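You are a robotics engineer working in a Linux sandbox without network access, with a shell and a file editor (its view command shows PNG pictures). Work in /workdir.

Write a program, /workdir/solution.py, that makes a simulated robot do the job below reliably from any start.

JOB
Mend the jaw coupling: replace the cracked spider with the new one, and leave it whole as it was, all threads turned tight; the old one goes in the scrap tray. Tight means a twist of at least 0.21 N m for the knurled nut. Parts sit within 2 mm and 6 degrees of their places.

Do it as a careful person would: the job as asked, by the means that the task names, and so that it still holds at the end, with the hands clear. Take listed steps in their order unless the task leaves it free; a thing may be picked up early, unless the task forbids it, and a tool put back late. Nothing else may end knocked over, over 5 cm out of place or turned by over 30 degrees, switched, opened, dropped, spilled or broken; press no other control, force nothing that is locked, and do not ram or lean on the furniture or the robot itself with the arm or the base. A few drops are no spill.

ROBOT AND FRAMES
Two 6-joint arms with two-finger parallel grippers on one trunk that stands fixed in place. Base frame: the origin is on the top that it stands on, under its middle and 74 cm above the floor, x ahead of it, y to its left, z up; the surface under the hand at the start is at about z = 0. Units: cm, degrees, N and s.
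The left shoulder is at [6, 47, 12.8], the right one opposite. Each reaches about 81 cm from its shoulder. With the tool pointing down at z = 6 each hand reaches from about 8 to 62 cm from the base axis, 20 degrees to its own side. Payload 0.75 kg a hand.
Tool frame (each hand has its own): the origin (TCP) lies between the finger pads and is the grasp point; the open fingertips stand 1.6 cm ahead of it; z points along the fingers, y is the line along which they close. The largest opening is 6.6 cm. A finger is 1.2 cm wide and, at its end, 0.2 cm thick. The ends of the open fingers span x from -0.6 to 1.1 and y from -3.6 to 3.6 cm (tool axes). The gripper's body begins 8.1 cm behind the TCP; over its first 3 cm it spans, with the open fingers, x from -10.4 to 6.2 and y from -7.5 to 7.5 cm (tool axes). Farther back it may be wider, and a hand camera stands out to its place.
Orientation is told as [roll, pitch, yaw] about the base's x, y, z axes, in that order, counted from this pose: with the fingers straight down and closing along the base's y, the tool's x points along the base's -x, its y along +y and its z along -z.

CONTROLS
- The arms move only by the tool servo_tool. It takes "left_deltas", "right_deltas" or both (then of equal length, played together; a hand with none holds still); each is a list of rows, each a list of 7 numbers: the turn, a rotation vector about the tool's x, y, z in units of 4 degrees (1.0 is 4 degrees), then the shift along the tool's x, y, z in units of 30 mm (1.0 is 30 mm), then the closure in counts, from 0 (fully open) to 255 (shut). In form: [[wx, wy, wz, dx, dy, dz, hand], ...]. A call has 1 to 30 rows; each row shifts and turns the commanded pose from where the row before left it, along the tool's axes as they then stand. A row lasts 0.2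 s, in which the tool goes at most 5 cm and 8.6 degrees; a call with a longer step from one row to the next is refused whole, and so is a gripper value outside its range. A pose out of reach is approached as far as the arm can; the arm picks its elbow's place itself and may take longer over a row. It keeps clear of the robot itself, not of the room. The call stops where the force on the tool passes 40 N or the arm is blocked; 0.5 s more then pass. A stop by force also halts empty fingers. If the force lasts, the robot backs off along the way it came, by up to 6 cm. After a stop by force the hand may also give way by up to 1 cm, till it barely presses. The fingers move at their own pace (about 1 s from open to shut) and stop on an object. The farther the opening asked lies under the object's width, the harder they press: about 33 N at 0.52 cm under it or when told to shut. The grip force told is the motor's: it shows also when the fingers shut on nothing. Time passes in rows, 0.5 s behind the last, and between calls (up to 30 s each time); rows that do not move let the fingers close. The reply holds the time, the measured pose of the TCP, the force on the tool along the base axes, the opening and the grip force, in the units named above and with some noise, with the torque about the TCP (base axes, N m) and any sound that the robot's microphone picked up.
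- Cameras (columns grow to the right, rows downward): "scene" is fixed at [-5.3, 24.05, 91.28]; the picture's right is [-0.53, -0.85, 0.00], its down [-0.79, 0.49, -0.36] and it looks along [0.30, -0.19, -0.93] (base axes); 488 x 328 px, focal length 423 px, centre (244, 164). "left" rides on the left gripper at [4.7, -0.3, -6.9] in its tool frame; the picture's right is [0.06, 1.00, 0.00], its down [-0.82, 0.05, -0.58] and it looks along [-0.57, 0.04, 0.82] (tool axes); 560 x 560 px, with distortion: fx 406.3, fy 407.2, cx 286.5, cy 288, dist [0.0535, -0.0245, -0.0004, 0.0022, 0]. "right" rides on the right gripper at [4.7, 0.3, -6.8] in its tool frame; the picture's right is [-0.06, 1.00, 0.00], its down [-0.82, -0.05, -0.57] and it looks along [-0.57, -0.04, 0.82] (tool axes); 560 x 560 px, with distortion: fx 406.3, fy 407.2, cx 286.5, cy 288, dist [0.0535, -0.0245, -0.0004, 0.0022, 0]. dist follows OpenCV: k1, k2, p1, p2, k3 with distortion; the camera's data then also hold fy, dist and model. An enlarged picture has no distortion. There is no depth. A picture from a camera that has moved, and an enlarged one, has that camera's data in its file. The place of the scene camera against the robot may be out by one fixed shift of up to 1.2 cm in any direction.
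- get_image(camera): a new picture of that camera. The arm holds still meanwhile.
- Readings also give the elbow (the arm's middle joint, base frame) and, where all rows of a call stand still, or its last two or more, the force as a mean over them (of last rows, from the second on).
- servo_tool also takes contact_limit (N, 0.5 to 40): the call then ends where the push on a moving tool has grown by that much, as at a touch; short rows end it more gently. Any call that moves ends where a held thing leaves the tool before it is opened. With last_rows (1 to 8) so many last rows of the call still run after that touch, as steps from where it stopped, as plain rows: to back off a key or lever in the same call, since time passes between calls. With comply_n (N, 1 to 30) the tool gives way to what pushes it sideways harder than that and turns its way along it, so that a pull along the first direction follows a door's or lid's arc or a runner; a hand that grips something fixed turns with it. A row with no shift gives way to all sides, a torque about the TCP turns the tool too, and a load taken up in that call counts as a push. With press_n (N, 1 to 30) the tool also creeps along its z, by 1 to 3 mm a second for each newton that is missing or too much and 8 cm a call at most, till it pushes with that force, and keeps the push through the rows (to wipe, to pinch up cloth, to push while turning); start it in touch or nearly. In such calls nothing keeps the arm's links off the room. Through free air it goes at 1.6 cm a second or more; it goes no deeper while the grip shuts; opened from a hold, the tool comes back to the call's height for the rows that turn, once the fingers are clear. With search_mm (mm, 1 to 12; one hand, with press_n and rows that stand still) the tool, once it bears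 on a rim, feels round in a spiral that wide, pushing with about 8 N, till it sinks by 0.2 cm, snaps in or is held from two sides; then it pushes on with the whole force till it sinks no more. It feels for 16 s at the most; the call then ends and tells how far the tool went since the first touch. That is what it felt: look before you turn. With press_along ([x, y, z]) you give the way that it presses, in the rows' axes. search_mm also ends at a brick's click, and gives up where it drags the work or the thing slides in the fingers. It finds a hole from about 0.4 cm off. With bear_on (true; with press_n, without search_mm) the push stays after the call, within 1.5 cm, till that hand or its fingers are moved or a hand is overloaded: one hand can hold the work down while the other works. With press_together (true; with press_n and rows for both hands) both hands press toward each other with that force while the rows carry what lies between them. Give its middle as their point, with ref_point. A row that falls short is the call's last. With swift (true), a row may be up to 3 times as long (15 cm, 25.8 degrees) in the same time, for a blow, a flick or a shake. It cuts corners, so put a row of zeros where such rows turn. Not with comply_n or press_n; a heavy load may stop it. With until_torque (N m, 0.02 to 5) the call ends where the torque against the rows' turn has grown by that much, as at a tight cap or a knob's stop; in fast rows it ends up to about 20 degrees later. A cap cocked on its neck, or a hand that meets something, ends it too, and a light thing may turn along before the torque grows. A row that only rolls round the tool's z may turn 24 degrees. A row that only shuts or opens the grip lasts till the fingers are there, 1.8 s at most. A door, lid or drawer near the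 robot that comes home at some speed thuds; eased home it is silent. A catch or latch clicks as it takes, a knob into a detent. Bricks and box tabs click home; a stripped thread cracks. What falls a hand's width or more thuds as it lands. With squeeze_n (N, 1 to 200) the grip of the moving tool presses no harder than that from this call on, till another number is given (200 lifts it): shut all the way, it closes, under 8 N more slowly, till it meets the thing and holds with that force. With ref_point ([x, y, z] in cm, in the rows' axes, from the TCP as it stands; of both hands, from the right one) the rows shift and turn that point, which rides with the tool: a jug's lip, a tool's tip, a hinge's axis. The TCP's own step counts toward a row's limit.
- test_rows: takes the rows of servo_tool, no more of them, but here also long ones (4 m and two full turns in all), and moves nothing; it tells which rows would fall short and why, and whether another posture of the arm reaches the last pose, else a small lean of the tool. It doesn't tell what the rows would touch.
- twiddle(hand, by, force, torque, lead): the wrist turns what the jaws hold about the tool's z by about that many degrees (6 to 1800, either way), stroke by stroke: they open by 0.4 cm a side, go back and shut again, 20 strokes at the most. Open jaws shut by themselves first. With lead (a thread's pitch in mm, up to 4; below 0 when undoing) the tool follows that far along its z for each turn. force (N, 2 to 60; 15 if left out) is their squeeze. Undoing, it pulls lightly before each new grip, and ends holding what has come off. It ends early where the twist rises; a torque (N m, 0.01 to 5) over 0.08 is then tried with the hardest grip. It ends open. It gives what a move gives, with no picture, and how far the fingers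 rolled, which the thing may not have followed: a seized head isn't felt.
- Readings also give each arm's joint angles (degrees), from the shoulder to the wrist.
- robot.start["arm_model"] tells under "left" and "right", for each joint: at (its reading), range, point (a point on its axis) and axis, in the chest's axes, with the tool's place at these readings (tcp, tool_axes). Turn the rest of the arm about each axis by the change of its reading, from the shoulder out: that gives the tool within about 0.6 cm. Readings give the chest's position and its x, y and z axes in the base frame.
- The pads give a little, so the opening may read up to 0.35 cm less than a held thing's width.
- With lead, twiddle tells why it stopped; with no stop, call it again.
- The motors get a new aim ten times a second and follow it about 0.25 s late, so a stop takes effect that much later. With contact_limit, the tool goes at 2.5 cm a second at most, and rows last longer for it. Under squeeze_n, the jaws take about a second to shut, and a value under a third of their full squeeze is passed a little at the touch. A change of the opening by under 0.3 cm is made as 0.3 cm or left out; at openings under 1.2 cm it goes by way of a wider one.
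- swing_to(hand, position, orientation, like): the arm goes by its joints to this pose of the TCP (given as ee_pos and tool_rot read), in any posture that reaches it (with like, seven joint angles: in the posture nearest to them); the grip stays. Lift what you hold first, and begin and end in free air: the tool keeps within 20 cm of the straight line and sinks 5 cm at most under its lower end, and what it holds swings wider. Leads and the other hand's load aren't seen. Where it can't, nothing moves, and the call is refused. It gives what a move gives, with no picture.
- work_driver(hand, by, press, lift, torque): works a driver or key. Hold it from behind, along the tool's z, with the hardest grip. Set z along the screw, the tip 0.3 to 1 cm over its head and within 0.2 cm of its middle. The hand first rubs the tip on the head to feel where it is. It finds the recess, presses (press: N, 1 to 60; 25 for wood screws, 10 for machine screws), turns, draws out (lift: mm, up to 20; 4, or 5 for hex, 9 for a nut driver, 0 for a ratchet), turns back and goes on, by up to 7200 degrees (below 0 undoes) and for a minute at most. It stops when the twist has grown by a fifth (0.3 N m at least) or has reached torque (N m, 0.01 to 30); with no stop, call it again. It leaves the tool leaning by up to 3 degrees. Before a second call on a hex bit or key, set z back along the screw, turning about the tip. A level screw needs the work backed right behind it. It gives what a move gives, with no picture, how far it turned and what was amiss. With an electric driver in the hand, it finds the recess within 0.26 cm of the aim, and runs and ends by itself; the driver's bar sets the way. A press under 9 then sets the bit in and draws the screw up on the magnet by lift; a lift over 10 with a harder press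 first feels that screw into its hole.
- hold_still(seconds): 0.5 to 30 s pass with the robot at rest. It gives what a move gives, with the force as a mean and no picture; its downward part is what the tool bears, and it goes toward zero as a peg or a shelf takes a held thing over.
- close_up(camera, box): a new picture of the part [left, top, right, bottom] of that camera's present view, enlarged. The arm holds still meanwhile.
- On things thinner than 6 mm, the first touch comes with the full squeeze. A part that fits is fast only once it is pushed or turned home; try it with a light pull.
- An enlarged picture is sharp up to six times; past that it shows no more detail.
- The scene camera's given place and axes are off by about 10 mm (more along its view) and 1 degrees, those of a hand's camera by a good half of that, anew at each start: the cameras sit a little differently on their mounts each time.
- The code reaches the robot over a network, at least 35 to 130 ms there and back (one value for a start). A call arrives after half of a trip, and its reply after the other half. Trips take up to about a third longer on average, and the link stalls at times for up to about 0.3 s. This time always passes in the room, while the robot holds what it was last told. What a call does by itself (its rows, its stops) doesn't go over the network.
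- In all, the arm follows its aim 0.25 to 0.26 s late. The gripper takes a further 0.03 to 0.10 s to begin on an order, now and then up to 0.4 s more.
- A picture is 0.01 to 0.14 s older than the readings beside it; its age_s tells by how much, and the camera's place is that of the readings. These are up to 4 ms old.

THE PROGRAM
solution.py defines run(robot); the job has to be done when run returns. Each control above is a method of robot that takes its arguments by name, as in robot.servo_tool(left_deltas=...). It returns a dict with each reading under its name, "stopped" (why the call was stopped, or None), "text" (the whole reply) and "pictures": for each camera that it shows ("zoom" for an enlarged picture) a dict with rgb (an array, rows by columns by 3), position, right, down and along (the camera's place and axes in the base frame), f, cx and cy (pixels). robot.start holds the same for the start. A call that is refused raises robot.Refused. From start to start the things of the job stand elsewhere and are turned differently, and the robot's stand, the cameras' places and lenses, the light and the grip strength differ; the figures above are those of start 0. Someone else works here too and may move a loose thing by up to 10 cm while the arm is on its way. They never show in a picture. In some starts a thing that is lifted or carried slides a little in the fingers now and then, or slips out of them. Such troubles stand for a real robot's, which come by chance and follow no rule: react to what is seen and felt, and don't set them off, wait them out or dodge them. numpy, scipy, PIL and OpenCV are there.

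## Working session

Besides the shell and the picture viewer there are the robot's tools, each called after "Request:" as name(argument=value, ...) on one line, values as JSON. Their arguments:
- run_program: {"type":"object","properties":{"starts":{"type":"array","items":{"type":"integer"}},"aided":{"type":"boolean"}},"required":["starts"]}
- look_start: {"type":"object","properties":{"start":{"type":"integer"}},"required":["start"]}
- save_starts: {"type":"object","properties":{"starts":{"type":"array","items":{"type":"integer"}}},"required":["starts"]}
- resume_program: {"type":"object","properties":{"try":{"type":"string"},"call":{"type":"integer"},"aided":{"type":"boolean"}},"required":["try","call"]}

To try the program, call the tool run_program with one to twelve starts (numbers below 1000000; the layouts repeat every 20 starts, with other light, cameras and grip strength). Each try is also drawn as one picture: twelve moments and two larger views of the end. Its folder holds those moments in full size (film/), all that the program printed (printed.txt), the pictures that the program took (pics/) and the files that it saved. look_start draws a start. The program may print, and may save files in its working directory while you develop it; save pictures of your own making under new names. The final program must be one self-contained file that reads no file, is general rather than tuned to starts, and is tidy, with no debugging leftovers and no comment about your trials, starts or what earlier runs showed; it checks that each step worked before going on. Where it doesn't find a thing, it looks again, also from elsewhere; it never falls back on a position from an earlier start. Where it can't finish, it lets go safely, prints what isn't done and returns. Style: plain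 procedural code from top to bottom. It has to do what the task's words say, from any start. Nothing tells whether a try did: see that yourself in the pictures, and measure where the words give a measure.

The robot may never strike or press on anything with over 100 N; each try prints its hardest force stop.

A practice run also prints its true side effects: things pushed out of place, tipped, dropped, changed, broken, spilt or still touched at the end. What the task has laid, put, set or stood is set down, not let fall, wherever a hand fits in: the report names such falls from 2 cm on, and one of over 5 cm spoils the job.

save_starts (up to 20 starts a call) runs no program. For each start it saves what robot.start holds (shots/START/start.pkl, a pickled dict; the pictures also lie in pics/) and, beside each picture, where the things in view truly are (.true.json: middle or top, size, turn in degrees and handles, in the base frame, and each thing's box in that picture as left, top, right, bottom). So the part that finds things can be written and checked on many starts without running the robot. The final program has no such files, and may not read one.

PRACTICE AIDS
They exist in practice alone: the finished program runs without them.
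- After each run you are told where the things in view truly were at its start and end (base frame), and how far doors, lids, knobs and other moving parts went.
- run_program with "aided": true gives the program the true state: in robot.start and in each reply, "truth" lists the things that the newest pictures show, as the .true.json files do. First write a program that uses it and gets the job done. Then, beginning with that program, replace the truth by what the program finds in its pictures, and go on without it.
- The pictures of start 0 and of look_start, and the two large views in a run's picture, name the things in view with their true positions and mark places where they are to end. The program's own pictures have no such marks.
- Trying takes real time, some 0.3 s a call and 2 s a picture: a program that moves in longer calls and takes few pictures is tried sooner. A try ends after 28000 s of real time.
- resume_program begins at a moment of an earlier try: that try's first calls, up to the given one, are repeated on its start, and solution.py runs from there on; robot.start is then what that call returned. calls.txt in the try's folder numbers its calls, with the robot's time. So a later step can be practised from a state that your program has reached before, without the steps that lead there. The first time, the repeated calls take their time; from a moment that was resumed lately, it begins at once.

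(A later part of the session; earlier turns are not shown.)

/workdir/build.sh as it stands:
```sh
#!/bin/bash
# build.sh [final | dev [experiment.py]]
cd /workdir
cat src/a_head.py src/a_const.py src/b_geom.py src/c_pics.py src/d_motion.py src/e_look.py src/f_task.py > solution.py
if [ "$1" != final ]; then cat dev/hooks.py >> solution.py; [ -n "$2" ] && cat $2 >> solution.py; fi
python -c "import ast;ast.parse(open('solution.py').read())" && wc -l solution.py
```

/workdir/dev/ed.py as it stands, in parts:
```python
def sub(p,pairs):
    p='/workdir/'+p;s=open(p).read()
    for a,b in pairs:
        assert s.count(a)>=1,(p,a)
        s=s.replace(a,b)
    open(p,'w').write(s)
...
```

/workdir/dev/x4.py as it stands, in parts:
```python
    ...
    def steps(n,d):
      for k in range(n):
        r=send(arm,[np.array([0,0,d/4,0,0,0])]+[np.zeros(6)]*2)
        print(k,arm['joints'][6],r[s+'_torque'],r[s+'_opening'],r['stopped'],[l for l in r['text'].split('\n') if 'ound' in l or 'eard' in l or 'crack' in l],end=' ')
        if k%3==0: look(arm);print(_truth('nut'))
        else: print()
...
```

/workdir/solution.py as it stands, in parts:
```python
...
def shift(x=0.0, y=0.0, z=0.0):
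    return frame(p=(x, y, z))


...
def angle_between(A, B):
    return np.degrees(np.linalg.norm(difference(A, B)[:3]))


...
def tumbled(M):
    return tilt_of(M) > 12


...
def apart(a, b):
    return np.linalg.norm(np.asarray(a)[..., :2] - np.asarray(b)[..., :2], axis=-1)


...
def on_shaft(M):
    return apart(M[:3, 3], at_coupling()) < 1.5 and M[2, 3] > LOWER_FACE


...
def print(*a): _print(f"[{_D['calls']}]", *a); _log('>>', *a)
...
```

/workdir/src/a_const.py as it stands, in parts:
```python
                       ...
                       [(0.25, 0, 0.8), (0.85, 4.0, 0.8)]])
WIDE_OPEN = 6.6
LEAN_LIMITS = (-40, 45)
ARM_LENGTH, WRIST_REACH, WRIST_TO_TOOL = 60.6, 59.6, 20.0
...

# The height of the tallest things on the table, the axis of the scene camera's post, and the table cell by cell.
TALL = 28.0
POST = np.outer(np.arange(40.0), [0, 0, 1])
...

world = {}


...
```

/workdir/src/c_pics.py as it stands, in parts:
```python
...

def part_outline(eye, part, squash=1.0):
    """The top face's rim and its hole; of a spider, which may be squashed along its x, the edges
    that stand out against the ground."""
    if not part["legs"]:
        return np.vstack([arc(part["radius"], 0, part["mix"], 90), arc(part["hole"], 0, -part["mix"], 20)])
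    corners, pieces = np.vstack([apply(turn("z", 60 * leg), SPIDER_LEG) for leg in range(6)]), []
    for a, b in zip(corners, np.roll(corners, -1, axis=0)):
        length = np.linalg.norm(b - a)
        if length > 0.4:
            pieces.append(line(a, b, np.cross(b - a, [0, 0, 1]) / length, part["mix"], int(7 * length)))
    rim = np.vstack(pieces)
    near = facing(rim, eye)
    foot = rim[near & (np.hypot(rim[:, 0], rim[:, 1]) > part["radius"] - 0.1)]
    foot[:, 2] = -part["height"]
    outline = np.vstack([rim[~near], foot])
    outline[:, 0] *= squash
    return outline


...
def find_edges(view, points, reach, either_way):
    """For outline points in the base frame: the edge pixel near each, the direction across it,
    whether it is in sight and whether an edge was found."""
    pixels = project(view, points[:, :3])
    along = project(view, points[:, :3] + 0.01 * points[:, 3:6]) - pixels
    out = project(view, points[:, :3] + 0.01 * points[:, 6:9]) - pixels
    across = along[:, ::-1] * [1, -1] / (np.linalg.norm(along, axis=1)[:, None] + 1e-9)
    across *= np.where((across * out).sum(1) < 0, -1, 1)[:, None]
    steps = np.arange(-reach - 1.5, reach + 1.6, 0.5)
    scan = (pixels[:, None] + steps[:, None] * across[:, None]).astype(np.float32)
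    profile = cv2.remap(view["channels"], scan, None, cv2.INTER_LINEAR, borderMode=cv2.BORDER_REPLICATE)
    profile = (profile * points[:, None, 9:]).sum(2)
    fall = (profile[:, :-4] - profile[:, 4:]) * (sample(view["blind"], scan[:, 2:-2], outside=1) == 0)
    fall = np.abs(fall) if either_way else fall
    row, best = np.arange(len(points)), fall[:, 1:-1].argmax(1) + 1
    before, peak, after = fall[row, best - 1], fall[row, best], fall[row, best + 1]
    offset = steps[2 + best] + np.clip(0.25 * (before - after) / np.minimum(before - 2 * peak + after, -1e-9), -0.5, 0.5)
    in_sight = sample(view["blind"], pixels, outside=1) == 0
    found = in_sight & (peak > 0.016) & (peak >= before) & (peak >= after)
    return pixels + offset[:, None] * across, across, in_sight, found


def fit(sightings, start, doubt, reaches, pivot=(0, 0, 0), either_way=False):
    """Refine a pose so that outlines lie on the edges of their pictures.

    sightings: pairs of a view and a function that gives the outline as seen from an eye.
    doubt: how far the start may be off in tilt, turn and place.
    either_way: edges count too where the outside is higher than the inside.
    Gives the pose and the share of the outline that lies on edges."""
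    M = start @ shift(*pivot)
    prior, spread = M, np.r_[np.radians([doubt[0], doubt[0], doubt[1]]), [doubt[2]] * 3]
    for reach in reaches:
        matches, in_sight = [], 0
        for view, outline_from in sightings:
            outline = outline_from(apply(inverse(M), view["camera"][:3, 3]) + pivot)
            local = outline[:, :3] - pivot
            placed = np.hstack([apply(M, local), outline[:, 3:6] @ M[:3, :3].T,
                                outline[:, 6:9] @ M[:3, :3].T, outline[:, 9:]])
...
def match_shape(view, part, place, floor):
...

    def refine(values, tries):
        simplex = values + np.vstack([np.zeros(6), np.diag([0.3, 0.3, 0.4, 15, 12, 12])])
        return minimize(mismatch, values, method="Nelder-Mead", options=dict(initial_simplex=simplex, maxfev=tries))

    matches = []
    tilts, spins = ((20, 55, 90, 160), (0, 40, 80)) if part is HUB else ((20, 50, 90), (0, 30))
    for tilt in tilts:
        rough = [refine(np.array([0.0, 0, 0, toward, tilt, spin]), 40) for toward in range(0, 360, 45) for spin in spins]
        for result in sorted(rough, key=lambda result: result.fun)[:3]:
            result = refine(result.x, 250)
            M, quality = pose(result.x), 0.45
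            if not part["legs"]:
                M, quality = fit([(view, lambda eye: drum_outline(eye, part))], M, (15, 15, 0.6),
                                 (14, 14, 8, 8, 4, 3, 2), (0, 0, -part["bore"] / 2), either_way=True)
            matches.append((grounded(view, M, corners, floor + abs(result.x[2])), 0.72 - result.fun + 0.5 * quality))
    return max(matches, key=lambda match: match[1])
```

```bash
cd /workdir; sed -n 1,330p src/f_task.py
```

```text
# ---------------------------------------------------------------- choosing arm, place and turn

def by_nearness(point):
    return sorted(world["arms"], key=lambda arm: apart(arm["shoulder"], point))


def stretch(arm, point):
    """How far out a place is for an arm; the coupling counts for more, as it is high."""
    return apart(arm["shoulder"], point) - (0 if apart(point, at_coupling()) < 1.5 else 3.5)


def arm_for(source, target):
    """The arm that best reaches both places, or else the first."""
    best = min(world["arms"], key=lambda arm: max(stretch(arm, source), stretch(arm, target)))
    if max(stretch(best, source), stretch(best, target)) < 57.3:
        return best
    return by_nearness(source)[0]


def lean_for(arm, *places):
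    """A far place is reached with the fingers leaning outward."""
    return float(np.clip(max(2.5 * (stretch(arm, place) - 50) * (stretch(arm, place) < 58) for place in places), 0, 18))


def obstacles(part):
    """Points on the tops of everything that the hand must keep clear of."""
    fixture, rim = world["fixture"], box_points(*TRAY_HALF, TRAY_RIM)
    points = [world["tall"], apply(fixture, ring(0.5, STUD_TOP, 6)),
              apply(fixture, ring(2.9, world["open_face"] + 1.3, 24)),
              apply(fixture, box_points(BLOCK_HALF, BLOCK_HALF, BLOCK_TOP)),
              apply(fixture, box_points(PLATE_HALF, PLATE_HALF, PLATE_TOP)),
              apply(world["poses"]["tray"], rim[(np.abs(rim[:, :2]) == TRAY_HALF).any(1)])]
    points += [apply(shift(*foot[:2]), ring(radius, TALL)) for foot, radius in robot_feet()]
    for other in (NUT, HUB, OLD, NEW):
        if other is not part and other["name"] in world["poses"]:
            points.append(apply(world["poses"][other["name"]], ring(other["radius"], 0, 12)))
    return np.vstack(points)


def clearances(hand, points):
    """How far each piece of the open hand is from the nearest of those points."""
    outside = np.abs(apply(inverse(hand), points)[:, None] - HAND_BOXES[:, 0]) - HAND_BOXES[:, 1]
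    return np.sqrt((np.maximum(outside, 0) ** 2).sum(2).min(0, initial=99))


def awkwardness(arm, part, hands):
    """For each of those poses of the hand: how near it comes to things, how far it turns and bends
    the wrist and how far it is out of reach."""
    tops, off_axis, costs = obstacles(part), apart(hands[0][:3, 3], at_coupling()), []
    if off_axis < BLOCK_HALF:
        out = apart(tops, at_coupling())
        tops = tops[(out > 10) | (out < 0.6) & (off_axis > 1.2)]
    things = np.vstack([tops - [0, 0, depth] for depth in np.arange(0, TALL, 2.5)])
    things = things[(things[:, 2] > 0) & (apart(things, hands[0][:3, 3]) < 25)]
    for hand in hands:
        gaps = clearances(hand, things)
        crowding = (2 * np.maximum(2.5 - gaps, 0) ** 2 + 80 * np.maximum(0.7 - gaps, 0)).sum()
        crowding += 30 * max(5 - clearances(hand, POST).min(), 0) ** 2
        high = shift(z=3) @ hand
        swivel, bend, spin = np.abs(wrist_angles(arm, high))
        twist = max(spin, abs(wrap(yaw_of(hand) - bearing(arm, hand[:3, 3]))))
        strain = (twist / 60) ** 2 + 200 * (twist > 160) + (max(swivel - 60, 35 - bend, bend - 115, 0) / 2) ** 2
        costs.append(crowding + strain + 20 * apart(within_reach(arm, high)[:3, 3], high[:3, 3]))
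    return np.array(costs)


def free_spot(part, arms):
    """A bare place near the coupling that those arms reach."""
    room = cv2.distanceTransform(np.uint8(world["free"]), cv2.DIST_L2, 5)
    things = obstacles(part)
    high = np.vstack([world["tall"], things[things[:, 2] == TALL]])
    to_thing, to_high = [apart(CELLS[:, :, None], points).min(2) for points in (things, high)]
    to_fixture = apart(CELLS, at_coupling())
    shortfalls = [5.5 - room, 6.5 - to_thing, 11 - to_high, 14.5 - to_fixture]
    for arm in arms:
        out = apart(CELLS, arm["shoulder"])
        shortfalls += [out - (50 if len(arms) == 1 else 55), 28 - out, 3 * (out - 59)]
    cost = to_fixture + sum((np.maximum(shortfall, 0) * 2) ** 2 for shortfall in shortfalls)
    return CELLS.reshape(-1, 3)[cost.argmin()]


# ---------------------------------------------------------------- picking up and setting down

def grasp_pose(part, M, yaw, lean):
    """The hand on a part, about at that yaw. A spider is taken by two opposite legs, and a part that
    has tumbled across its level diameter."""
    if tumbled(M):
        middle = apply(M, [0, 0, -part["bore"] / 2])
        middle[2] = max(middle[2], lowest(part, M) + 1.0)
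        if 30 < tilt_of(M) < 150:
            yaw -= wrap(yaw - heading(M[:3, 2]), 180)
        return hand_pose(middle, yaw, lean) @ shift(-0.2, 0, -1.0)
    twist = yaw - heading(M[:3, 0])
    if part["legs"]:
        twist -= wrap(twist - 30, 60)
    return M @ hand_pose((0, 0, 0.009 * abs(lean) - part["grip"]), twist, lean) @ shift(-0.2, 0, -1.0)


def excess_lean(in_hand):
    """How much farther than it can the hand would have to lean to have a part upright."""
    lean = lean_of(inverse(in_hand))
    return lean - np.clip(lean, *LEAN_LIMITS)


def grasp_options(arm, part, M, target):
    """Poses of the hand on a part and what speaks against each. The hand leans otherwise than usual
    only to keep clear of something or to turn a tumbled part upright."""
    yaws, usual = bearing(arm, M[:3, 3]) + np.arange(-180, 180, 15), lean_for(arm, M[:3, 3], target)
    if tumbled(M):
        hands = [grasp_pose(part, M, yaw, lean) for lean in (0, -20, LEAN_LIMITS[0], 30) for yaw in yaws]
        faults = [(max(abs(excess_lean(inverse(hand) @ M)) - 30, 0) / 10) ** 2 + (lean_of(hand) / 30) ** 2
                  + 100 * (M[:3, 2] @ hand[:3, 1]) ** 2 for hand in hands]
    else:
        leans = [usual] if on_shaft(M) else [usual, 22, 32, -20]
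        hands = [grasp_pose(part, upright(M), yaw, lean) for lean in leans for yaw in yaws]
        faults = [(20 + abs(lean_of(hand)) / 5) * (abs(lean_of(hand) - usual) > 1) for hand in hands]
    return zip(awkwardness(arm, part, hands) + faults, hands)


def choose_grasp(part, M, target, so_far=None):
    """The best arm and grasp. One like those that have just failed counts for less, the one chosen
    so far for more."""
    usual, options = arm_for(M[:3, 3], target), []
    for arm in [usual] if on_shaft(M) else world["arms"]:
        for cost, hand in grasp_options(arm, part, M, target):
            cost += 30 * (arm is not usual) + 30 * sum(angle_between(hand, tried) < 25 for tried in world["tried"])
            options.append((cost - 5 * (so_far is not None and angle_between(hand, so_far) < 12), arm, hand))
    return min(options, key=lambda option: option[0])[1:]


def guesses(part):
    """Where the part was last seen, the shaft if it was near, all that looks like it, and the tray."""
    last = world["poses"].get(part["name"])
    turned = np.eye(4) if last is None else frame(upright(last)[:3, :3])
    if last is not None:
        yield last if on_shaft(last) or tumbled(last) else shift(*last[:2, 3], min(last[2, 3], part["height"] + 1)) @ turned
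        if apart(last[:3, 3], at_coupling()) < 8:
            yield shift(*at_coupling()[:2], part["seat"]) @ turned
    for number, view in enumerate(lookouts()):
        for M in blobs(beside_fixture(view, part), part["colour"], part["radius"], part["height"], part["height"])[:2]:
            yield M @ turned
        if number == 0:
            yield shift(*world["poses"]["tray"][:2, 3], TRAY_RIM + 3) @ turned


def hover_over(part, target):
    """Find a part and stop over it, turned to take it, with the arm that suits the way to the target."""
    for guess in guesses(part):
        arm, hand = choose_grasp(part, guess, target)
        for looks in range(4):
            back = 3.5 if on_shaft(guess) else 6.5
            if apart(guess[:3, 3], at_coupling()) < 9 and not on_shaft(guess):
                back = max(back, (hand[2, 3] - STUD_TOP - 3.4) / hand[2, 2])
            try:
                travel(use(arm), hand @ shift(z=-back))
            except Mishap:
                world["tried"].append(hand)
                arm, hand = choose_grasp(part, guess, target)
                continue
            arm["lean"], guess = lean_of(hand), see_part(arm, part, guess)
            if guess is None:
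                break
            better_arm, better = choose_grasp(part, guess, target, hand)
            if looks == 3 or better_arm is arm and angle_between(better, hand) < 12 and apart(better[:3, 3], hand[:3, 3]) < 2:
                return arm, guess
            arm, hand = better_arm, better
    raise Unfinished(f"the {part['name']} is nowhere to be seen")


def pick_up(arm, part, M):
    yaw = yaw_of(true_pose(arm))
    for above in (part["radius"] + 0.8 if tumbled(M) else part["grip"] + 1.4, 0, 0, 0):
        goal = shift(z=above) @ grasp_pose(part, M, yaw, arm["lean"])
        if above == 0 and true_pose(arm)[2, 3] > goal[2, 3] + 1:
            settle(arm, shift(z=true_pose(arm)[2, 3] - goal[2, 3]) @ goal, 0.15)
            if not climb(arm, goal[:3, 3], step=0.7):
                raise Mishap(f"the fingers met something beside the {part['name']}")
        settle(arm, goal, 0.2 if above else 0.1)
        if above == 0 and tumbled(M):
            break
        seen = see_part(arm, part, M)
        if seen is None or apart(seen[:3, 3], M[:3, 3]) > 1.5 or seen[:3, 2] @ M[:3, 2] < 0.9:
            raise Mishap(f"the {part['name']} is no longer where it was")
        M = seen
        error = difference(true_pose(arm), grasp_pose(part, M, yaw, arm["lean"]))
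        if above == 0 and np.linalg.norm(error[3:] * [1, 1, 0.6]) < 0.15:
            break
    grip(arm, part, 1.3 if tumbled(M) else 0.45)
    if part["legs"] and not tumbled(M):
        M = M @ turn("z", 60 * round((yaw_of(true_pose(arm)) + 90 - heading(M[:3, 0])) / 60))
    arm["holds"], arm["in_hand"] = part, inverse(true_pose(arm)) @ M
    arm["in_hand"][1, 3] = 0
    if not on_shaft(M):
        move(arm, shift(z=4) @ true_pose(arm), pace=1.0)
    elif not lift_to(arm, STUD_TOP + 0.8 + M[2, 3] - lowest(part, M)):
        let_go(arm)
        raise Mishap(f"the {part['name']} does not come off")


def grip(arm, part, short_by=0.45):
    set_opening(arm, 0, part["squeeze"])
    if not -short_by - 0.1 * part["legs"] < arm["opening"] - 2 * part["radius"] < 0.25:
        raise Mishap(f"the fingers did not close properly on the {part['name']}")


def lift_to(arm, top):
    """Draw the held part up the shaft till its top is that high."""
    return climb(arm, true_pose(arm)[:3, 3] + [0, 0, top - held_pose(arm)[2, 3]], give=1.6, slack=0.1)


def let_go(arm):
    """Open the fingers and draw them up out of the way. The soft arm springs aside when it is freed
    from the shaft, so it is put back first. A part that only leans comes to lie flat."""
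    part, hand, arm["holds"] = arm["holds"], true_pose(arm), None
    set_opening(arm, WIDE_OPEN)
    if part:
        M = hand @ arm["in_hand"]
        world["poses"][part["name"]] = M if tilt_of(M) > (35 if part is HUB else 65) else upright(M)
        if on_shaft(M):
            settle(arm, hand, 0.2)
        climb(arm, hand[:3, 3] + [0, 0, 2], give=1.5, step=0.8, slack=0.1)
    if true_pose(arm)[2, 3] < 15:
        move(arm, shift(z=1 if part else 3) @ true_pose(arm), pace=1.0)


def holding_at(arm, point, yaw):
    """The pose of the hand that has the held part at a point, with that yaw of its own, and as
    upright as the hand can lean."""
    hand = turn("z", yaw) @ frame(arm["in_hand"][:3, :3].T) @ turn("y", excess_lean(arm["in_hand"]))
    return shift(*(point - apply(hand, arm["in_hand"][:3, 3]))) @ hand


def set_down(arm, place, floor=0.0):
    """Lower the held part till it stands, and let go. Tells whether the place was free."""
    part, yaws = arm["holds"], np.arange(0, 360, 15)
    attitude = holding_at(arm, np.zeros(3), 0) @ arm["in_hand"]
    rest = np.r_[place[:2], floor - lowest(part, attitude)]
    yaw = yaws[awkwardness(arm, part, [holding_at(arm, rest, yaw) for yaw in yaws]).argmin()]
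    travel(arm, holding_at(arm, rest + [0, 0, 4], yaw))
    if not tumbled(attitude):
        see_in_hand(arm)
    settle(arm, holding_at(arm, rest + [0, 0, 3.5], yaw), 0.2)
    if climb(arm, holding_at(arm, rest + [0, 0, 0.7], yaw)[:3, 3], slack=0.1):
        climb(arm, holding_at(arm, rest - [0, 0, 0.8], yaw)[:3, 3], give=0.35, step=0.25, slack=1.0)
    if held_pose(arm)[2, 3] > rest[2] + 1.1:
        move(arm, shift(z=4) @ true_pose(arm))
        return False
    let_go(arm)
    return True


def put_aside(arm, arms):
    """Set the held part down on the bare table, in reach of those arms."""
    for _ in range(4):
        spot = free_spot(arm["holds"], arms)
        if set_down(arm, spot):
            return
        world["free"] &= apart(CELLS, spot) > 3
    raise Unfinished(f"there is no free place for the {arm['holds']['name']}")


def put_in_tray(arm):
    for _ in range(5):
        tray = world["poses"]["tray"]
        yaw = bearing(arm, tray[:3, 3])
        travel(arm, hand_pose(apply(shift(*tray[:2, 3]) @ turn("z", yaw), [-5, 0, 14]), yaw))
        seen, _ = see_tray(see_in_hand(arm), tray)
        if seen is None:
            break
        world["poses"]["tray"] = seen
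        if stretch(arm, seen[:3, 3]) > 57.3:
            return put_aside(arm, world["arms"])
        if apart(seen[:3, 3], tray[:3, 3]) < 2.5 and set_down(arm, seen[:3, 3], TRAY_FLOOR):
            return
    put_aside(arm, [arm])
    find_tray()


def measure_at_shaft(arm):
    """Where the held part is against the fixture, from one picture that shows both."""
    view = see_in_hand(arm)
    hidden = [cover(view, apply(held_pose(arm), piece)) for piece in convex_pieces(arm["holds"])]
    anchor(arm, without(view, hidden), world["open_face"])
    return held_pose(arm)


def centre_over_stud(arm, point, yaw):
    """Bring the held part to a point over the stud, looking until it is there."""
    for _ in range(4):
        settle(arm, holding_at(arm, point, yaw))
        held = measure_at_shaft(arm)
        if apart(held[:3, 3], point) < 0.1 and tilt_of(held) < 1.0:
            return


def shaft_yaw(arm, yaws):
    """Of those yaws of the held part, the one that suits the arm and lets its camera see the fixture
    across a corner. The hub goes back as it was, at the first, unless that is too much for the wrist."""
    def cost(yaw):
        hand_yaw = yaw_of(holding_at(arm, at_coupling(), yaw))
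        square_on = abs(wrap(hand_yaw - heading(world["fixture"][:3, 0]), 90)) < 12
        as_it_was = arm["holds"] is HUB and yaw == yaws[0]
        return abs(wrap(hand_yaw - bearing(arm, at_coupling()))) + 40 * square_on - 90 * as_it_was

    return min(yaws, key=cost)


def lower_to(arm, point, yaw, **options):
    return climb(arm, holding_at(arm, at_coupling() + point, yaw)[:3, 3], **options)


def get_over_stud(arm, yaw, lowest_top):
    """Lower the held part on to the stud, trying a little to the sides where it catches on the end.
    Tells whether it went on."""
    entry = STUD_TOP + arm["holds"]["bore"] + 0.4
    for aside in np.vstack([np.zeros((2, 3)), ring(0.13, 0, 5), ring(0.26, 0, 7)]):
        if not -12 < lean_of(inverse(arm["in_hand"])) < 28:
            break
        centre_over_stud(arm, at_coupling() + aside + [0, 0, entry], yaw)
        lower_to(arm, aside + [0, 0, max(entry - 1.4, lowest_top)], yaw, give=0.9, step=0.35)
        held = measure_at_shaft(arm)
        if held[2, 3] < entry - 0.8 and tilt_of(held) < 8:
            return True
        lift_to(arm, entry + 0.5 * (tilt_of(held) > 8))
    return False


def try_seat(arm, yaw, meshes_at):
    """Set the held hub or spider upright at that yaw and slide it down. Tells whether it has meshed."""
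```

```bash
cd /workdir; sed -n 331,640p src/f_task.py
```

```text
    part = arm["holds"]
    if meshes_at - 0.6 < held_pose(arm)[2, 3] < meshes_at + 0.2:
        lift_to(arm, meshes_at + 0.4)
    lower_to(arm, [0, 0, min(meshes_at + 0.45, held_pose(arm)[2, 3])], yaw, give=1.2, slack=0.06)
    for _ in range(1 + int(abs(wrap(yaw - heading(held_pose(arm)[:3, 0]))) / 25)):
        held = measure_at_shaft(arm)
        nudge(arm, difference(true_pose(arm), holding_at(arm, held[:3, 3], yaw)))
    lower_to(arm, [0, 0, part["seat"] - 0.4], yaw, give=0.7, step=0.4, slack=0.08)
    return measure_at_shaft(arm)[2, 3] < part["seat"] + 0.45


def feel_for_slot(arm):
    """Turn the held hub, pressing lightly, till its jaws catch between the spider's legs.
    Gives the yaw that it has in the middle of that slot."""
    way = -1 if twist_of(arm) > 0 else 1
    nudge(arm, np.array([0, 0, 0, 0, 0, -0.6]))
    axis, hand = shift(*held_pose(arm)[:3, 3]), true_pose(arm)
    send(arm, [row_for(inverse(hand) @ axis @ turn("z", 2.4 * way) @ inverse(axis) @ hand)] * 30, until_torque=0.3)
    return heading(measure_at_shaft(arm)[:3, 0]) - 5 * way


def yaws_to_try(arm, yaw):
    """A spider's legs are in sight, so it is only rocked. The hub's jaws are hidden, so they feel for
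    a slot; every other slot is taken by the lower hub."""
    yield yaw
    if arm["holds"] is not HUB:
        yield from yaw + np.array([-4, 4, -8, 8])
        return
    for _ in range(2):
        yaw = feel_for_slot(arm)
        yield yaw
        yield yaw + (-60 if twist_of(arm) > 0 else 60)


def mesh(arm, yaw, meshes_at):
    """Slide the held hub or spider down to its seat, as long as it sits well in the fingers."""
    for yaw in yaws_to_try(arm, yaw):
        if try_seat(arm, yaw, meshes_at):
            return
        if arm["opening"] < 2 * arm["holds"]["radius"] - 0.75 or tilt_of(held_pose(arm)) > 10:
            return


def put_on_shaft(arm):
    part = arm["holds"]
    seat_yaw = world["slot_yaw"] if part["legs"] else heading(world["fixture"][:3, 0])
    period, meshes_at = {NUT["name"]: (10, NUT_SEAT + THREAD_LENGTH),
                         HUB["name"]: (120, SPIDER_SEAT + HUB["height"]),
                         NEW["name"]: (60, JAW_TOP + NEW["height"])}[part["name"]]
    yaw, clear = shaft_yaw(arm, seat_yaw + np.arange(0, 360, period)), STUD_TOP + part["height"] + 0.8
    travel(arm, holding_at(arm, at_coupling() + [0, 0, clear + 0.7], yaw))
    measure_at_shaft(arm)
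    settle(arm, holding_at(arm, at_coupling() + [0, 0, clear], yaw), 0.15)
    if not get_over_stud(arm, yaw, meshes_at):
        lift_to(arm, clear + 1.0)
        put_aside(arm, [arm])
        raise Mishap(f"the {part['name']} does not go over the stud")
    if part is NUT:
        lower_to(arm, [0, 0, meshes_at - 0.5], yaw, step=0.3, slack=0.08)
    else:
        mesh(arm, yaw, meshes_at)
    let_go(arm)


def carry(arm, part, M, target, deliver):
    """Pick a part up and deliver it. If the arm cannot reach the target, or holds the part in an
    awkward way, it goes by way of the table."""
    world["tried"].append(true_pose(arm))
    pick_up(arm, part, M)
    world["tried"].clear()
    if stretch(arm, target) > 57.3:
        put_aside(arm, world["arms"])
    elif tumbled(M) or not -1 < arm["lean"] < 20:
        put_aside(arm, [arm])
    else:
        deliver(arm)


def free_hands():
    for arm in world["arms"]:
        if arm["holds"]:
            put_aside(arm, [arm])
        elif arm["closure"] or true_pose(arm)[2, 3] < 15:
            let_go(arm)


# ---------------------------------------------------------------- the nut

def roll(arm, angle, pace=20.0, **options):
    """Turn the wrist alone, counterclockwise as seen from above."""
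    count = int(np.ceil(abs(angle) / pace)) + 1
    return send(arm, [np.array([0, 0, -angle / count / 4, 0, 0, 0])] * count, **options)


def wind_back(arm, twist):
    """Open the fingers round the nut, raise them off the hub and turn the wrist to that twist."""
    set_opening(arm, 2 * NUT["radius"] + 1.8)
    rise = NUT_SEAT + 1.4 - true_pose(arm)[2, 3]
    if rise > 0:
        nudge(arm, np.array([0, 0, 0, 0, 0, rise]))
    for _ in range(3):
        if not roll(arm, twist - twist_of(arm))["stopped"]:
            return
    raise Mishap("the wrist cannot turn round the nut")


def grip_nut(arm, twist):
    """Shut the fingers on the nut, on its axis, with the wrist at that twist. Gives the nut's height."""
    axis, yaw = at_coupling(), bearing(arm, at_coupling()) + twist
    height = world["poses"][NUT["name"]][2, 3]
    from_above = true_pose(arm)[2, 3] > height + 1.9
    if from_above:
        settle(arm, hand_pose(axis + [0, 0, height + 2.4], yaw), 0.15)
    else:
        wind_back(arm, twist)
    M = see_part(arm, NUT, world["poses"][NUT["name"]])
    if M is None or not on_shaft(M):
        raise Mishap("the nut is not on the stud")
    level = max(M[2, 3] + 0.6, NUT_SEAT + 0.8)
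    if from_above:
        settle(arm, hand_pose(axis + [0, 0, height + 2.0], yaw), 0.15)
        if not climb(arm, axis + [0, 0, level + 0.2], give=1.1):
            raise Mishap("the fingers met something beside the nut")
    settle(arm, hand_pose(axis + [0, 0, level], yaw), 0.1)
    grip(arm, NUT)
    return M[2, 3]


def unscrew(arm):
    for _ in range(12):
        height = grip_nut(arm, -150)
        roll(arm, 300, pace=15)
        if height > NUT_SEAT + THREAD_LENGTH - 0.06:
            break
    wind_back(arm, 0)
    let_go(arm)


def run_down(arm):
    """Turn the nut down its thread, slowly near the end. Tells whether it has come to its seat."""
    for stroke in range(14):
        height = grip_nut(arm, 150)
        near = height < NUT_SEAT + 0.2
        if stroke >= 4 and height > NUT_SEAT + THREAD_LENGTH - 0.1:
            return False
        if height > NUT_SEAT + THREAD_LENGTH - 0.15:
            nudge(arm, np.array([0, 0, 0, 0, 0, -0.15]))
        if roll(arm, -300, pace=5 if near else 12, until_torque=0.12)["stopped"] and near:
            return True
    return False


def feel_twist(arm):
    """Turn the wrist clockwise by a little. Gives the torque against it."""
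    reply = send(arm, [np.array([0, 0, 0.35, 0, 0, 0]), np.zeros(6), np.zeros(6)])
    return -np.dot(reply[arm["side"] + "_torque"], arm["read"][:3, 2])


def wrench(arm, twist):
    """Twist the seated nut with the hardest grip till it is tight or the fingers slide round it.
    Gives the most it took, less the wrist's friction."""
    wind_back(arm, twist + 8)
    friction = np.mean([feel_twist(arm) for _ in range(4)][1:])
    grip_nut(arm, twist)
    felt, most, opening = [0.0], 0.0, arm["opening"]
    for _ in range(40):
        felt.append(feel_twist(arm) - friction)
        most = max(most, np.mean(felt[-2:]))
        sliding = arm["opening"] < opening - 0.14 or most > TIGHT and np.mean(felt[-2:]) < most - 0.1
        if most > TIGHTEN_TO or sliding:
            break
    return most


def tighten(arm):
    """Gives the twist that the nut has taken."""
    most = 0.0
    for twist in (60, 70, 80):
        most = max(most, wrench(arm, twist))
        if most > TIGHTEN_TO - 0.02:
            break
    wind_back(arm, 0)
    return most


# ---------------------------------------------------------------- the steps of the job
# Each step looks first. It tells that it is done, or else does a round of work and is called again.

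def get_ready():
    for arm in world["arms"]:
        if "mount" not in arm:
            calibrate_camera(arm)
    find_fixture()
    survey()
    for part in (NUT, HUB, OLD):
        world["poses"][part["name"]] = world["fixture"] @ shift(z=part["seat"])
    world["slot_yaw"] = heading(world["fixture"][:3, 0])
    return True


def take_off(part):
    world["open_face"] = part["rests_on"]
    arm, M = hover_over(part, at_coupling())
    if min(apart(M[:3, 3], place) for place in (at_coupling(), world["poses"]["tray"][:3, 3])) > 9:
        return True
    if part is NUT and on_shaft(M):
        unscrew(arm)
        arm, M = hover_over(part, at_coupling())
    carry(arm, part, M, at_coupling(), lambda arm: put_aside(arm, [arm]))
    return False


def scrap_old_spider():
    """It should lie flat in the tray, but may lean there where the fingers cannot get at it."""
    arm, M = hover_over(OLD, world["poses"]["tray"][:3, 3])
    middle = apply(M, [0, 0, -OLD["height"] / 2])
    around = apply(shift(middle[0], middle[1]), ring(3.5, TRAY_FLOOR))
    settled = not tumbled(M) or len(world["tried"]) >= 3
    if middle[2] < TRAY_RIM and settled and share(look(arm), "brass", around) > 0.5:
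        return True
    if on_shaft(M) and M[2, 3] < JAW_TOP + 1.0:
        world["slot_yaw"] += 30 * round((heading(M[:3, 0]) - world["slot_yaw"]) / 30)
    carry(arm, OLD, M, world["poses"]["tray"][:3, 3], put_in_tray)
    return False


def put_on(part):
    world["open_face"] = part["rests_on"]
    arm, M = hover_over(part, at_coupling())
    if on_shaft(M) and M[2, 3] < part["seat"] + 0.25 and not tumbled(M):
        return True
    carry(arm, part, M, at_coupling(), put_on_shaft)
    return False


def fasten_nut():
    """A nut that drops on to the hub before it is turned has not taken the thread: it is upside down."""
    world["open_face"] = NUT["rests_on"]
    arm, M = hover_over(NUT, at_coupling())
    if not on_shaft(M) or M[2, 3] > NUT_SEAT + THREAD_LENGTH + 0.3 or tilt_of(M) > 6:
        world.pop("twist", None)
        carry(arm, NUT, M, at_coupling(), put_on_shaft)
    elif M[2, 3] < NUT_SEAT + 0.3 and "twist" not in world:
        world["poses"][NUT["name"]] = turned_over(NUT, M)
    elif M[2, 3] < NUT_SEAT + 0.2 and world["twist"] > TIGHT + 0.04:
        return True
    else:
        world["twist"] = 0.0
        if run_down(arm):
            world["twist"] = tighten(arm)
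        else:
            unscrew(arm)
            del world["twist"]
            arm, M = hover_over(NUT, at_coupling())
            carry(arm, NUT, M, at_coupling(), put_on_shaft)
    return False


def clear_hands():
    use(None)
    return True


STEPS = [("find the coupling, the tray and the new spider", get_ready),
         ("take off the nut", lambda: take_off(NUT)),
         ("take off the upper hub", lambda: take_off(HUB)),
         ("put the cracked spider in the scrap tray", scrap_old_spider),
         ("put in the new spider", lambda: put_on(NEW)),
         ("put back the upper hub", lambda: put_on(HUB)),
         ("put back the nut and turn it tight", fasten_nut),
         ("make sure that the cracked spider lies in the tray", scrap_old_spider),
         ("draw the hands clear", clear_hands)]


def see_through(step, rounds=16):
    world["tried"] = []
    for _ in range(rounds):
        try:
            if "free" in world:
                free_hands()
            if step():
                return
        except Mishap as mishap:
            print(f"Trying again: {mishap}.")
    raise Unfinished("it did not work in many tries")


def give_up():
    """Set down what is held and draw the hands back, as far as that can be done."""
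    for action in (free_hands, free_hands, clear_hands):
        try:
            action()
        except (Mishap, Unfinished, world["robot"].Refused) as trouble:
            print(f"While letting go: {trouble}.")


def run(robot):
    world.clear()
    world.update(robot=robot, poses={}, open_face=HUB_SEAT, tall=np.zeros((0, 3)))
    world["arms"] = [make_arm("right"), make_arm("left")]
    for number, (_, step) in enumerate(STEPS):
        try:
            see_through(step)
        except (Unfinished, robot.Refused) as trouble:
            print(f"Stopped: {trouble}. Not done: " + "; ".join(words for words, _ in STEPS[number:]) + ".")
            give_up()
            return
    print(f"The coupling is mended. The nut took a twist of {world['twist']:.2f} N m.")
```

```bash
cd /workdir; awk 'length>120{print FILENAME": "FNR": "length}' src/*.py; cat dev/hooks.py; tail -40 runs/036_start98/log.txt 2>/dev/null || ls runs/036_start98
```

```text
src/c_pics.py: 243: 121
src/c_pics.py: 319: 121
src/f_task.py: 137: 124
src/f_task.py: 165: 126


# ======== DEV HOOKS
import pickle as _pk, traceback as _tb, time as _time
np.set_printoptions(suppress=True, linewidth=200)
_D = dict(n=0, t=0, looks=[], truth=None, depth=0, calls=0)
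def _f(M):
    if M is None: return 'None'
    return f"{M[:3,3].round(2)} yaw {heading(M[:3,0]):.1f} tilt {tilt_of(M):.1f}"
_print = print
def _log(*a):
    with open('log.txt', 'a') as f: _print(f"[{_D['calls']} {_D['t']:.0f}s]" + ' ' * _D['depth'], *a, file=f)
def print(*a): _print(f"[{_D['calls']}]", *a); _log('>>', *a)
def _truth(name):
    key = {'nut': 'knurled nut', 'upper hub': 'upper coupling hub', 'tray': 'scrap tray'}.get(name, name)
    for t in _D['truth'] or []:
        if t['name'] == key: return f"TRUE {t['centre']} {t['yaw']} {t['tilt']}"
    return ''
class _Robot:
    def __init__(s, r): s.r = r; s.start = r.start; s.Refused = r.Refused
    def __getattr__(s, k):
        def call(**kw):
            fake = False
            if k == 'servo_tool' and _D.get('drop') is not None:
                key = [x for x in kw if x.endswith('_deltas')][0]; rows = kw[key]
                if _D['drop'] < len(rows):
                    i = _D['drop']; _D['drop'] = None; fake = True
                    kw[key] = rows[:i] + [r[:6] + [0] for r in (rows + [[0.0] * 7] * 2)[i:i + 2]] + [[0.0] * 6 + [0]] * 2 + [[0.0] * 6 + [255]] * 8
                else: _D['drop'] -= len(rows)
            rep = getattr(s.r, k)(**kw); _D['calls'] += 1
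            if fake: rep = dict(rep, stopped='left the tool (dev drop)')
            if _D['calls'] > _D.get('max_calls', 2200): raise KeyError('too many calls')
            _D['t'] = rep.get('time', _D['t'])
            if rep.get('pictures'):
                _D['truth'] = rep.get('truth'); _D['pic'] = list(rep['pictures'].values())[0]
            extra = [l for l in rep['text'].split('\n') if not l.startswith(('left_', 'right_', 'time', 'chest', 'left joints', 'right joints'))]
            if k not in ('get_image', 'close_up') and (rep.get('stopped') or k != 'servo_tool' or 'reach' in rep['text'] or 'eard' in rep['text'] or 'ound' in rep['text']):
                _log('!!', k, rep.get('stopped'), extra)
            _D['rep'] = rep
            return rep
        return call
def _wrap(name, before=None, after=None):
    fn = globals()[name]
    def w(*a, **k):
        c0 = _D['calls']
        if before: _log(name, before(*a, **k)); _D['depth'] += 1
        try: r = fn(*a, **k)
        finally:
            if before: _D['depth'] -= 1
        if after:
            s = after(r, _D['calls'] - c0, *a, **k)
            if s is not None: _log(name, '->', s)
        return r
    globals()[name] = w
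def _look_after(v, n, arm):
    p = {k: x for k, x in _D['pic'].items() if k != 'rgb'}
    p['png'] = cv2.imencode('.png', _D['pic']['rgb'])[1]
    _D['looks'].append(dict(call=_D['calls'], pic=p, arm={k: (x.copy() if hasattr(x, 'copy') else x) for k, x in arm.items()}, truth=_D['truth'],
                            face=world.get('open_face'), fixture=world.get('fixture'), poses=dict(world['poses'])))
_wrap('look', after=_look_after)
_q = []
_fit0 = fit
def fit(*a, **k):
    r = _fit0(*a, **k); _q.append(r[1]); return r
def _qs():
    s = f"q {max(_q):.2f}/{len(_q)}" if _q else ''; _q.clear(); return s
def _err(arm, goal):
    e = difference(true_pose(arm), goal); return f"{e[3:].round(2)} {np.degrees(e[:3]).round(1)}"
_wrap('calibrate_camera', after=lambda r, n, arm: (arm['side'], _qs(), difference(arm['given_mount'], arm['mount']).round(3).tolist()))
_wrap('fit_fixture', after=lambda r, n, v, s, face, d: f"{_qs()} " + ('None' if r is None else f"{_f(r @ shift(z=12.6))}"))
_wrap('meet_fixture', before=lambda arm, g: (arm['side'], _f(g)), after=lambda r, n, arm, g: (r, arm['offset'].round(2).tolist(), np.degrees(difference(np.eye(4), arm['skew'])[:3]).round(1).tolist()))
_see0 = see_part
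def see_part(arm, part, guess):
    n = len(_D['looks']); M = _see0(arm, part, guess); _D['looks'][n].update(part=part['name'], guess=guess, result=M); return M
_wrap('see_part', after=lambda r, n, arm, part, g: f"{part['name']} {_qs()} {_f(r)} {_truth(part['name'])}")
_wrap('see_in_hand', after=lambda r, n, arm: f"{_qs()} op {arm['opening']} {arm['in_hand'][:3,3].round(2)} at {_f(held_pose(arm))} {_truth(arm['holds']['name'])}")
_wrap('see_tray', after=lambda r, n, v, g: f"{_f(r[0])} {r[1]:.2f} {_truth('tray')}")
_wrap('settle', after=lambda r, n, arm, goal, *a, **k: f"n={n} {_err(arm, goal)}")
_wrap('climb', after=lambda r, n, arm, h, **k: f"{r} n={n} to {h.round(2)} at {true_pose(arm)[:3,3].round(2)}" + (f" part {_f(held_pose(arm))}" if arm['holds'] else ''))
_wrap('survey', after=lambda r, n: ({k: _f(M) for k, M in world['poses'].items()}, len(world['tall'])))
_wrap('free_spot', after=lambda r, n, *a: r)
_wrap('roll', after=lambda r, n, arm, angle, *a, **k: f"{angle:.0f} q6 {arm['joints'][6]} op {arm['opening']} T {r[arm['side'] + '_torque']} F {r[arm['side'] + '_ft_force']} at {true_pose(arm)[:3,3].round(2)}" if arm['closure'] == 255 else None)
_wrap('hover_over', before=lambda part, t: part['name'], after=lambda r, n, part, t: f"{r[0]['side']} yaw {yaw_of(true_pose(r[0])):.0f} lean {r[0]['lean']:.0f}")
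_wrap('pick_up', before=lambda arm, part, M: part['name'], after=lambda r, n, arm, *a: f"opening {arm['opening']}")
for _n in ('put_in_tray', 'unscrew'): _wrap(_n, before=lambda arm: arm['side'])
_wrap('measure_at_shaft', after=lambda r, n, arm: f"{(r[:3,3]-world['fixture'][:3,3]).round(2)} yaw {heading(r[:3,0]):.1f} tilt {tilt_of(r):.1f} op {arm['opening']}")
_wrap('match_shape', after=lambda r, n, v, part, place, floor: f"{_f(r[0])} toward {heading(r[0][:3,2]):.0f} q {r[1]:.2f} floor {floor}")
_wrap('let_go', before=lambda arm: _f(held_pose(arm)) + f" lean {lean_of(true_pose(arm)):.0f}" if arm['holds'] else '')
_wrap('set_down', before=lambda arm, p, *a: p.round(1))
def _ckpt(*a, **k):
    _pk.dump({k: x for k, x in world.items() if k != 'robot'}, open(f"ckpt_{_D['calls']}.pkl", 'wb')); return 'CKPT'
for _n in ('take_off', 'put_on', 'put_on_shaft', 'run_down', 'tighten'): _wrap(_n, before=_ckpt)
_wrap('feel_for_slot', after=lambda r, n, arm: f"{r:.1f} {_truth('upper hub')}")
_wrap('feel_twist', after=lambda r, n, arm: f"{r:.2f} op {arm['opening']}")
_wrap('grip_nut', after=lambda r, n, arm, *a, **k: f"{r:.2f} op {arm['opening']}")
_V = True
_run0 = run
def _restore(robot, path):
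    world.clear(); world.update(_pk.load(open(path, 'rb'))); world['robot'] = robot
    for arm in world['arms']:
        if arm['holds']: arm['holds'] = [p for p in (NUT, HUB, OLD, NEW) if p['name'] == arm['holds']['name']][0]
def run(robot):
    robot = _Robot(robot)
    try: (globals().get('_experiment') or _run0)(robot)
    except Exception as e: _log(_tb.format_exc()); print('CRASH', repr(e)[:200])
    finally:
        _pk.dump(_D['looks'], open('looks.pkl', 'wb')); _ckpt(); _log('end; cpu', round(_time.process_time()))
def _resume(robot, run, ckpt, call=None):
    import glob
    d = glob.glob(f'/workdir/runs/{run:03d}_*')[0]
    _restore(robot, f'{d}/ckpt_{ckpt}.pkl'); _D['calls'] = call or ckpt
    robot.start = dict(robot.start); robot.start.setdefault('chest position', [0, 0, 12.8])
    if call:
        l = [l for l in _pk.load(open(d + '/looks.pkl', 'rb')) if l['call'] == call][0]
        arm = [a for a in world['arms'] if a['side'] == l['arm']['side']][0]
        arm.update(l['arm']); world.update(poses=l['poses'], open_face=l['face'])
        if arm['holds']: arm['holds'] = [p for p in (NUT, HUB, OLD, NEW) if p['name'] == arm['holds']['name']][0]
        return arm
[554 589s]   fit_fixture -> q 0.96/1 [33.79  0.58 12.62] yaw -6.9 tilt 0.2
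[554 589s]   measure_at_shaft -> [ 0.02 -0.15 11.44] yaw 58.7 tilt 0.2 op 5.26
[554 589s]   feel_for_slot -> 53.7 TRUE [34.0, 0.0, 9.7] -85.0 1
[554 589s]   climb -> True n=0 to [33.79  0.67 11.23] at [33.8   0.52 11.23] part [33.83  0.45 11.44] yaw 58.7 tilt 0.2
[555 589s]   see_in_hand -> q 0.88/1 op 5.26 [-0.12  0.01 -0.19] at [33.84  0.45 11.44] yaw 58.7 tilt 0.2 TRUE [34.0, 0.0, 9.7] -85.0 1
[555 589s]   fit_fixture -> q 0.98/1 [33.82  0.57 12.6 ] yaw -7.0 tilt 0.1
[555 589s]   measure_at_shaft -> [ 0.02 -0.13 11.43] yaw 58.7 tilt 0.1 op 5.26
[561 594s]   climb -> False n=5 to [33.79  0.67 10.49] at [33.84  0.41 10.85] part [33.86  0.34 11.06] yaw 53.5 tilt 1.4
[562 594s]   see_in_hand -> q 0.82/1 op 5.26 [-0.16  0.01 -0.18] at [33.85  0.47 11.08] yaw 53.5 tilt 0.5 TRUE [34.0, 0.0, 9.4] -90.0 0
[562 594s]   fit_fixture -> q 0.95/1 [33.81  0.57 12.59] yaw -7.1 tilt 0.1
[562 594s]   measure_at_shaft -> [ 0.04 -0.11 11.09] yaw 53.5 tilt 0.4 op 5.26
[562 594s]   let_go [33.85  0.49 11.09] yaw 53.5 tilt 0.4 lean 15
[566 598s]    settle -> n=3 [-0.03 -0.02  0.04] [ 0.  0. -0.]
[570 602s]    climb -> True n=4 to [33.81  0.6  12.88] at [33.98  0.44 13.22]
[571 602s] let_go 
[573 604s] put_on CKPT
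[573 604s]  hover_over upper hub
[575 606s]   fit_fixture -> q 1.00/1 [33.78  0.73 12.59] yaw -6.7 tilt 0.4
[575 606s]   see_part -> upper hub q 0.95/1 [33.85  0.45 11.09] yaw 53.5 tilt 0.7 TRUE [34.0, 0.0, 9.4] -90.0 0
[575 606s]  hover_over -> left yaw -59 lean 11
[575 606s] Traceback (most recent call last):
  File "solution.py", line 1816, in run
    try: (globals().get('_experiment') or _run0)(robot)
         ~~~~~~~~~~~~~~~~~~~~~~~~~~~~~~~~~~~~~~~^^^^^^^
  File "solution.py", line 1707, in run
    see_through(step)
    ~~~~~~~~~~~^^^^^^
  File "solution.py", line 1685, in see_through
    if step():
       ~~~~^^
  File "solution.py", line 1673, in <lambda>
    ("put back the upper hub", lambda: put_on(HUB)),
                                       ~~~~~~^^^^^
  File "solution.py", line 1838, in put_on
    if done and part is HUB: raise KeyError('hub on')
                             ^^^^^^^^^^^^^^^^^^^^^^^^
KeyError: 'hub on'

[575 606s] >> CRASH KeyError('hub on')
[575 606s] end; cpu 20
```

```bash
cd /workdir; ./build.sh final; python - <<'E'
import ast,re
src=open('solution.py').read()
t=ast.parse(src)
names={}
for n in t.body:
    if isinstance(n,(ast.FunctionDef,ast.ClassDef)): names[n.name]=n
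    elif isinstance(n,ast.Assign):
        for tg in n.targets:
            for x in ast.walk(tg):
                if isinstance(x,ast.Name): names[x.id]=n
used={}
for x in ast.walk(t):
    if isinstance(x,ast.Name) and isinstance(x.ctx,ast.Load): used[x.id]=used.get(x.id,0)+1
print("unused globals:",[k for k in names if k not in used])
for f in ast.walk(t):
    if isinstance(f,ast.FunctionDef):
        loads={x.id for x in ast.walk(f) if isinstance(x,ast.Name) and isinstance(x.ctx,ast.Load)}
        stores={x.id for x in ast.walk(f) if isinstance(x,ast.Name) and isinstance(x.ctx,ast.Store)}
        args={a.arg for a in f.args.args}
        un=[a for a in (args|stores) if a not in loads and a!='_']
        if un: print(f.name,un)
# defaults never overridden
calls={}
for x in ast.walk(t):
    if isinstance(x,ast.Call) and isinstance(x.func,ast.Name):
        calls.setdefault(x.func.id,[]).append(x)
for f in t.body:
    if isinstance(f,ast.FunctionDef) and f.args.defaults:
        a=[z.arg for z in f.args.args]; nd=len(f.args.defaults)
        for i,name in enumerate(a):
            if i>=len(a)-nd:
                given=[ (len(c.args)>i or any(k.arg==name or k.arg is None for k in c.keywords) or any(isinstance(z,ast.Starred) for z in c.args)) for c in calls.get(f.name,[])]
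                if given and not any(given): print("never given",f.name,name)
                if given and all(given): print("always given",f.name,name)
E
```

```text
1712 solution.py
unused globals: ['run']
always given part_outline squash
always given fit pivot
never given see_through rounds
```

```bash
cd /workdir; cat dev/ed.py; python - <<'E'
exec(open('dev/ed.py').read())
sub('src/c_pics.py',[
("def part_outline(eye, part, squash=1.0):","def part_outline(eye, part, squash):"),
("def fit(sightings, start, doubt, reaches, pivot=(0, 0, 0), either_way=False):","def fit(sightings, start, doubt, reaches, pivot, either_way=False):"),
("""    offset = steps[2 + best] + np.clip(0.25 * (before - after) / np.minimum(before - 2 * peak + after, -1e-9), -0.5, 0.5)
""","""    curvature = np.minimum(before - 2 * peak + after, -1e-9)
    offset = steps[2 + best] + np.clip(0.25 * (before - after) / curvature, -0.5, 0.5)
"""),
("""        rough = [refine(np.array([0.0, 0, 0, toward, tilt, spin]), 40) for toward in range(0, 360, 45) for spin in spins]
""","""        rough = [refine(np.array([0.0, 0, 0, toward, tilt, spin]), 40)
                 for toward in range(0, 360, 45) for spin in spins]
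"""),
("""    doubt: how far the start may be off in tilt, turn and place.
""","""    doubt: how far the start may be off in tilt, turn and place.
    reaches: how many pixels from the outline edges are sought, round by round.
    pivot: the point of the outline's frame about which it tilts and turns.
"""),
])
sub('src/f_task.py',[
("""        yield last if on_shaft(last) or tumbled(last) else shift(*last[:2, 3], min(last[2, 3], part["height"] + 1)) @ turned
""","""        lying = shift(*last[:2, 3], min(last[2, 3], part["height"] + 1)) @ turned
        yield last if on_shaft(last) or tumbled(last) else lying
"""),
("""            if looks == 3 or better_arm is arm and angle_between(better, hand) < 12 and apart(better[:3, 3], hand[:3, 3]) < 2:
""","""            alike = angle_between(better, hand) < 12 and apart(better[:3, 3], hand[:3, 3]) < 2
            if looks == 3 or better_arm is arm and alike:
"""),
("""def see_through(step, rounds=16):
    world["tried"] = []
    for _ in range(rounds):""","""def see_through(step):
    world["tried"] = []
    for _ in range(16):"""),
])
sub('src/a_const.py',[
("""# The height of the tallest things on the table, the axis of the scene camera's post, and the table cell by cell.
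""","""# The height of the tallest things on the table, points up the scene camera's post, and the table cell by cell.
"""),
("""WIDE_OPEN = 6.6
""","""
# The largest opening, how far the hand can lean, the arm's lengths, and the tool's axes when it points down.
WIDE_OPEN = 6.6
"""),
("""world = {}
""","""# The robot, its arms and all that has been seen so far.
world = {}
"""),
])
E
awk 'length>120{print FILENAME": "FNR": "length}' src/*.py; ./build.sh final; grep -n -i -E "start [0-9]|trial|run [0-9]|debug|truth" solution.py
```

```text
def sub(p,pairs):
    p='/workdir/'+p;s=open(p).read()
    for a,b in pairs:
        assert s.count(a)>=1,(p,a)
        s=s.replace(a,b)
    open(p,'w').write(s)
def cut(p,a,b,new):
    p='/workdir/'+p;s=open(p).read();i=s.index(a);j=s.index(b,i) if b else len(s)
    open(p,'w').write(s[:i]+new+s[j:])
1721 solution.py
```

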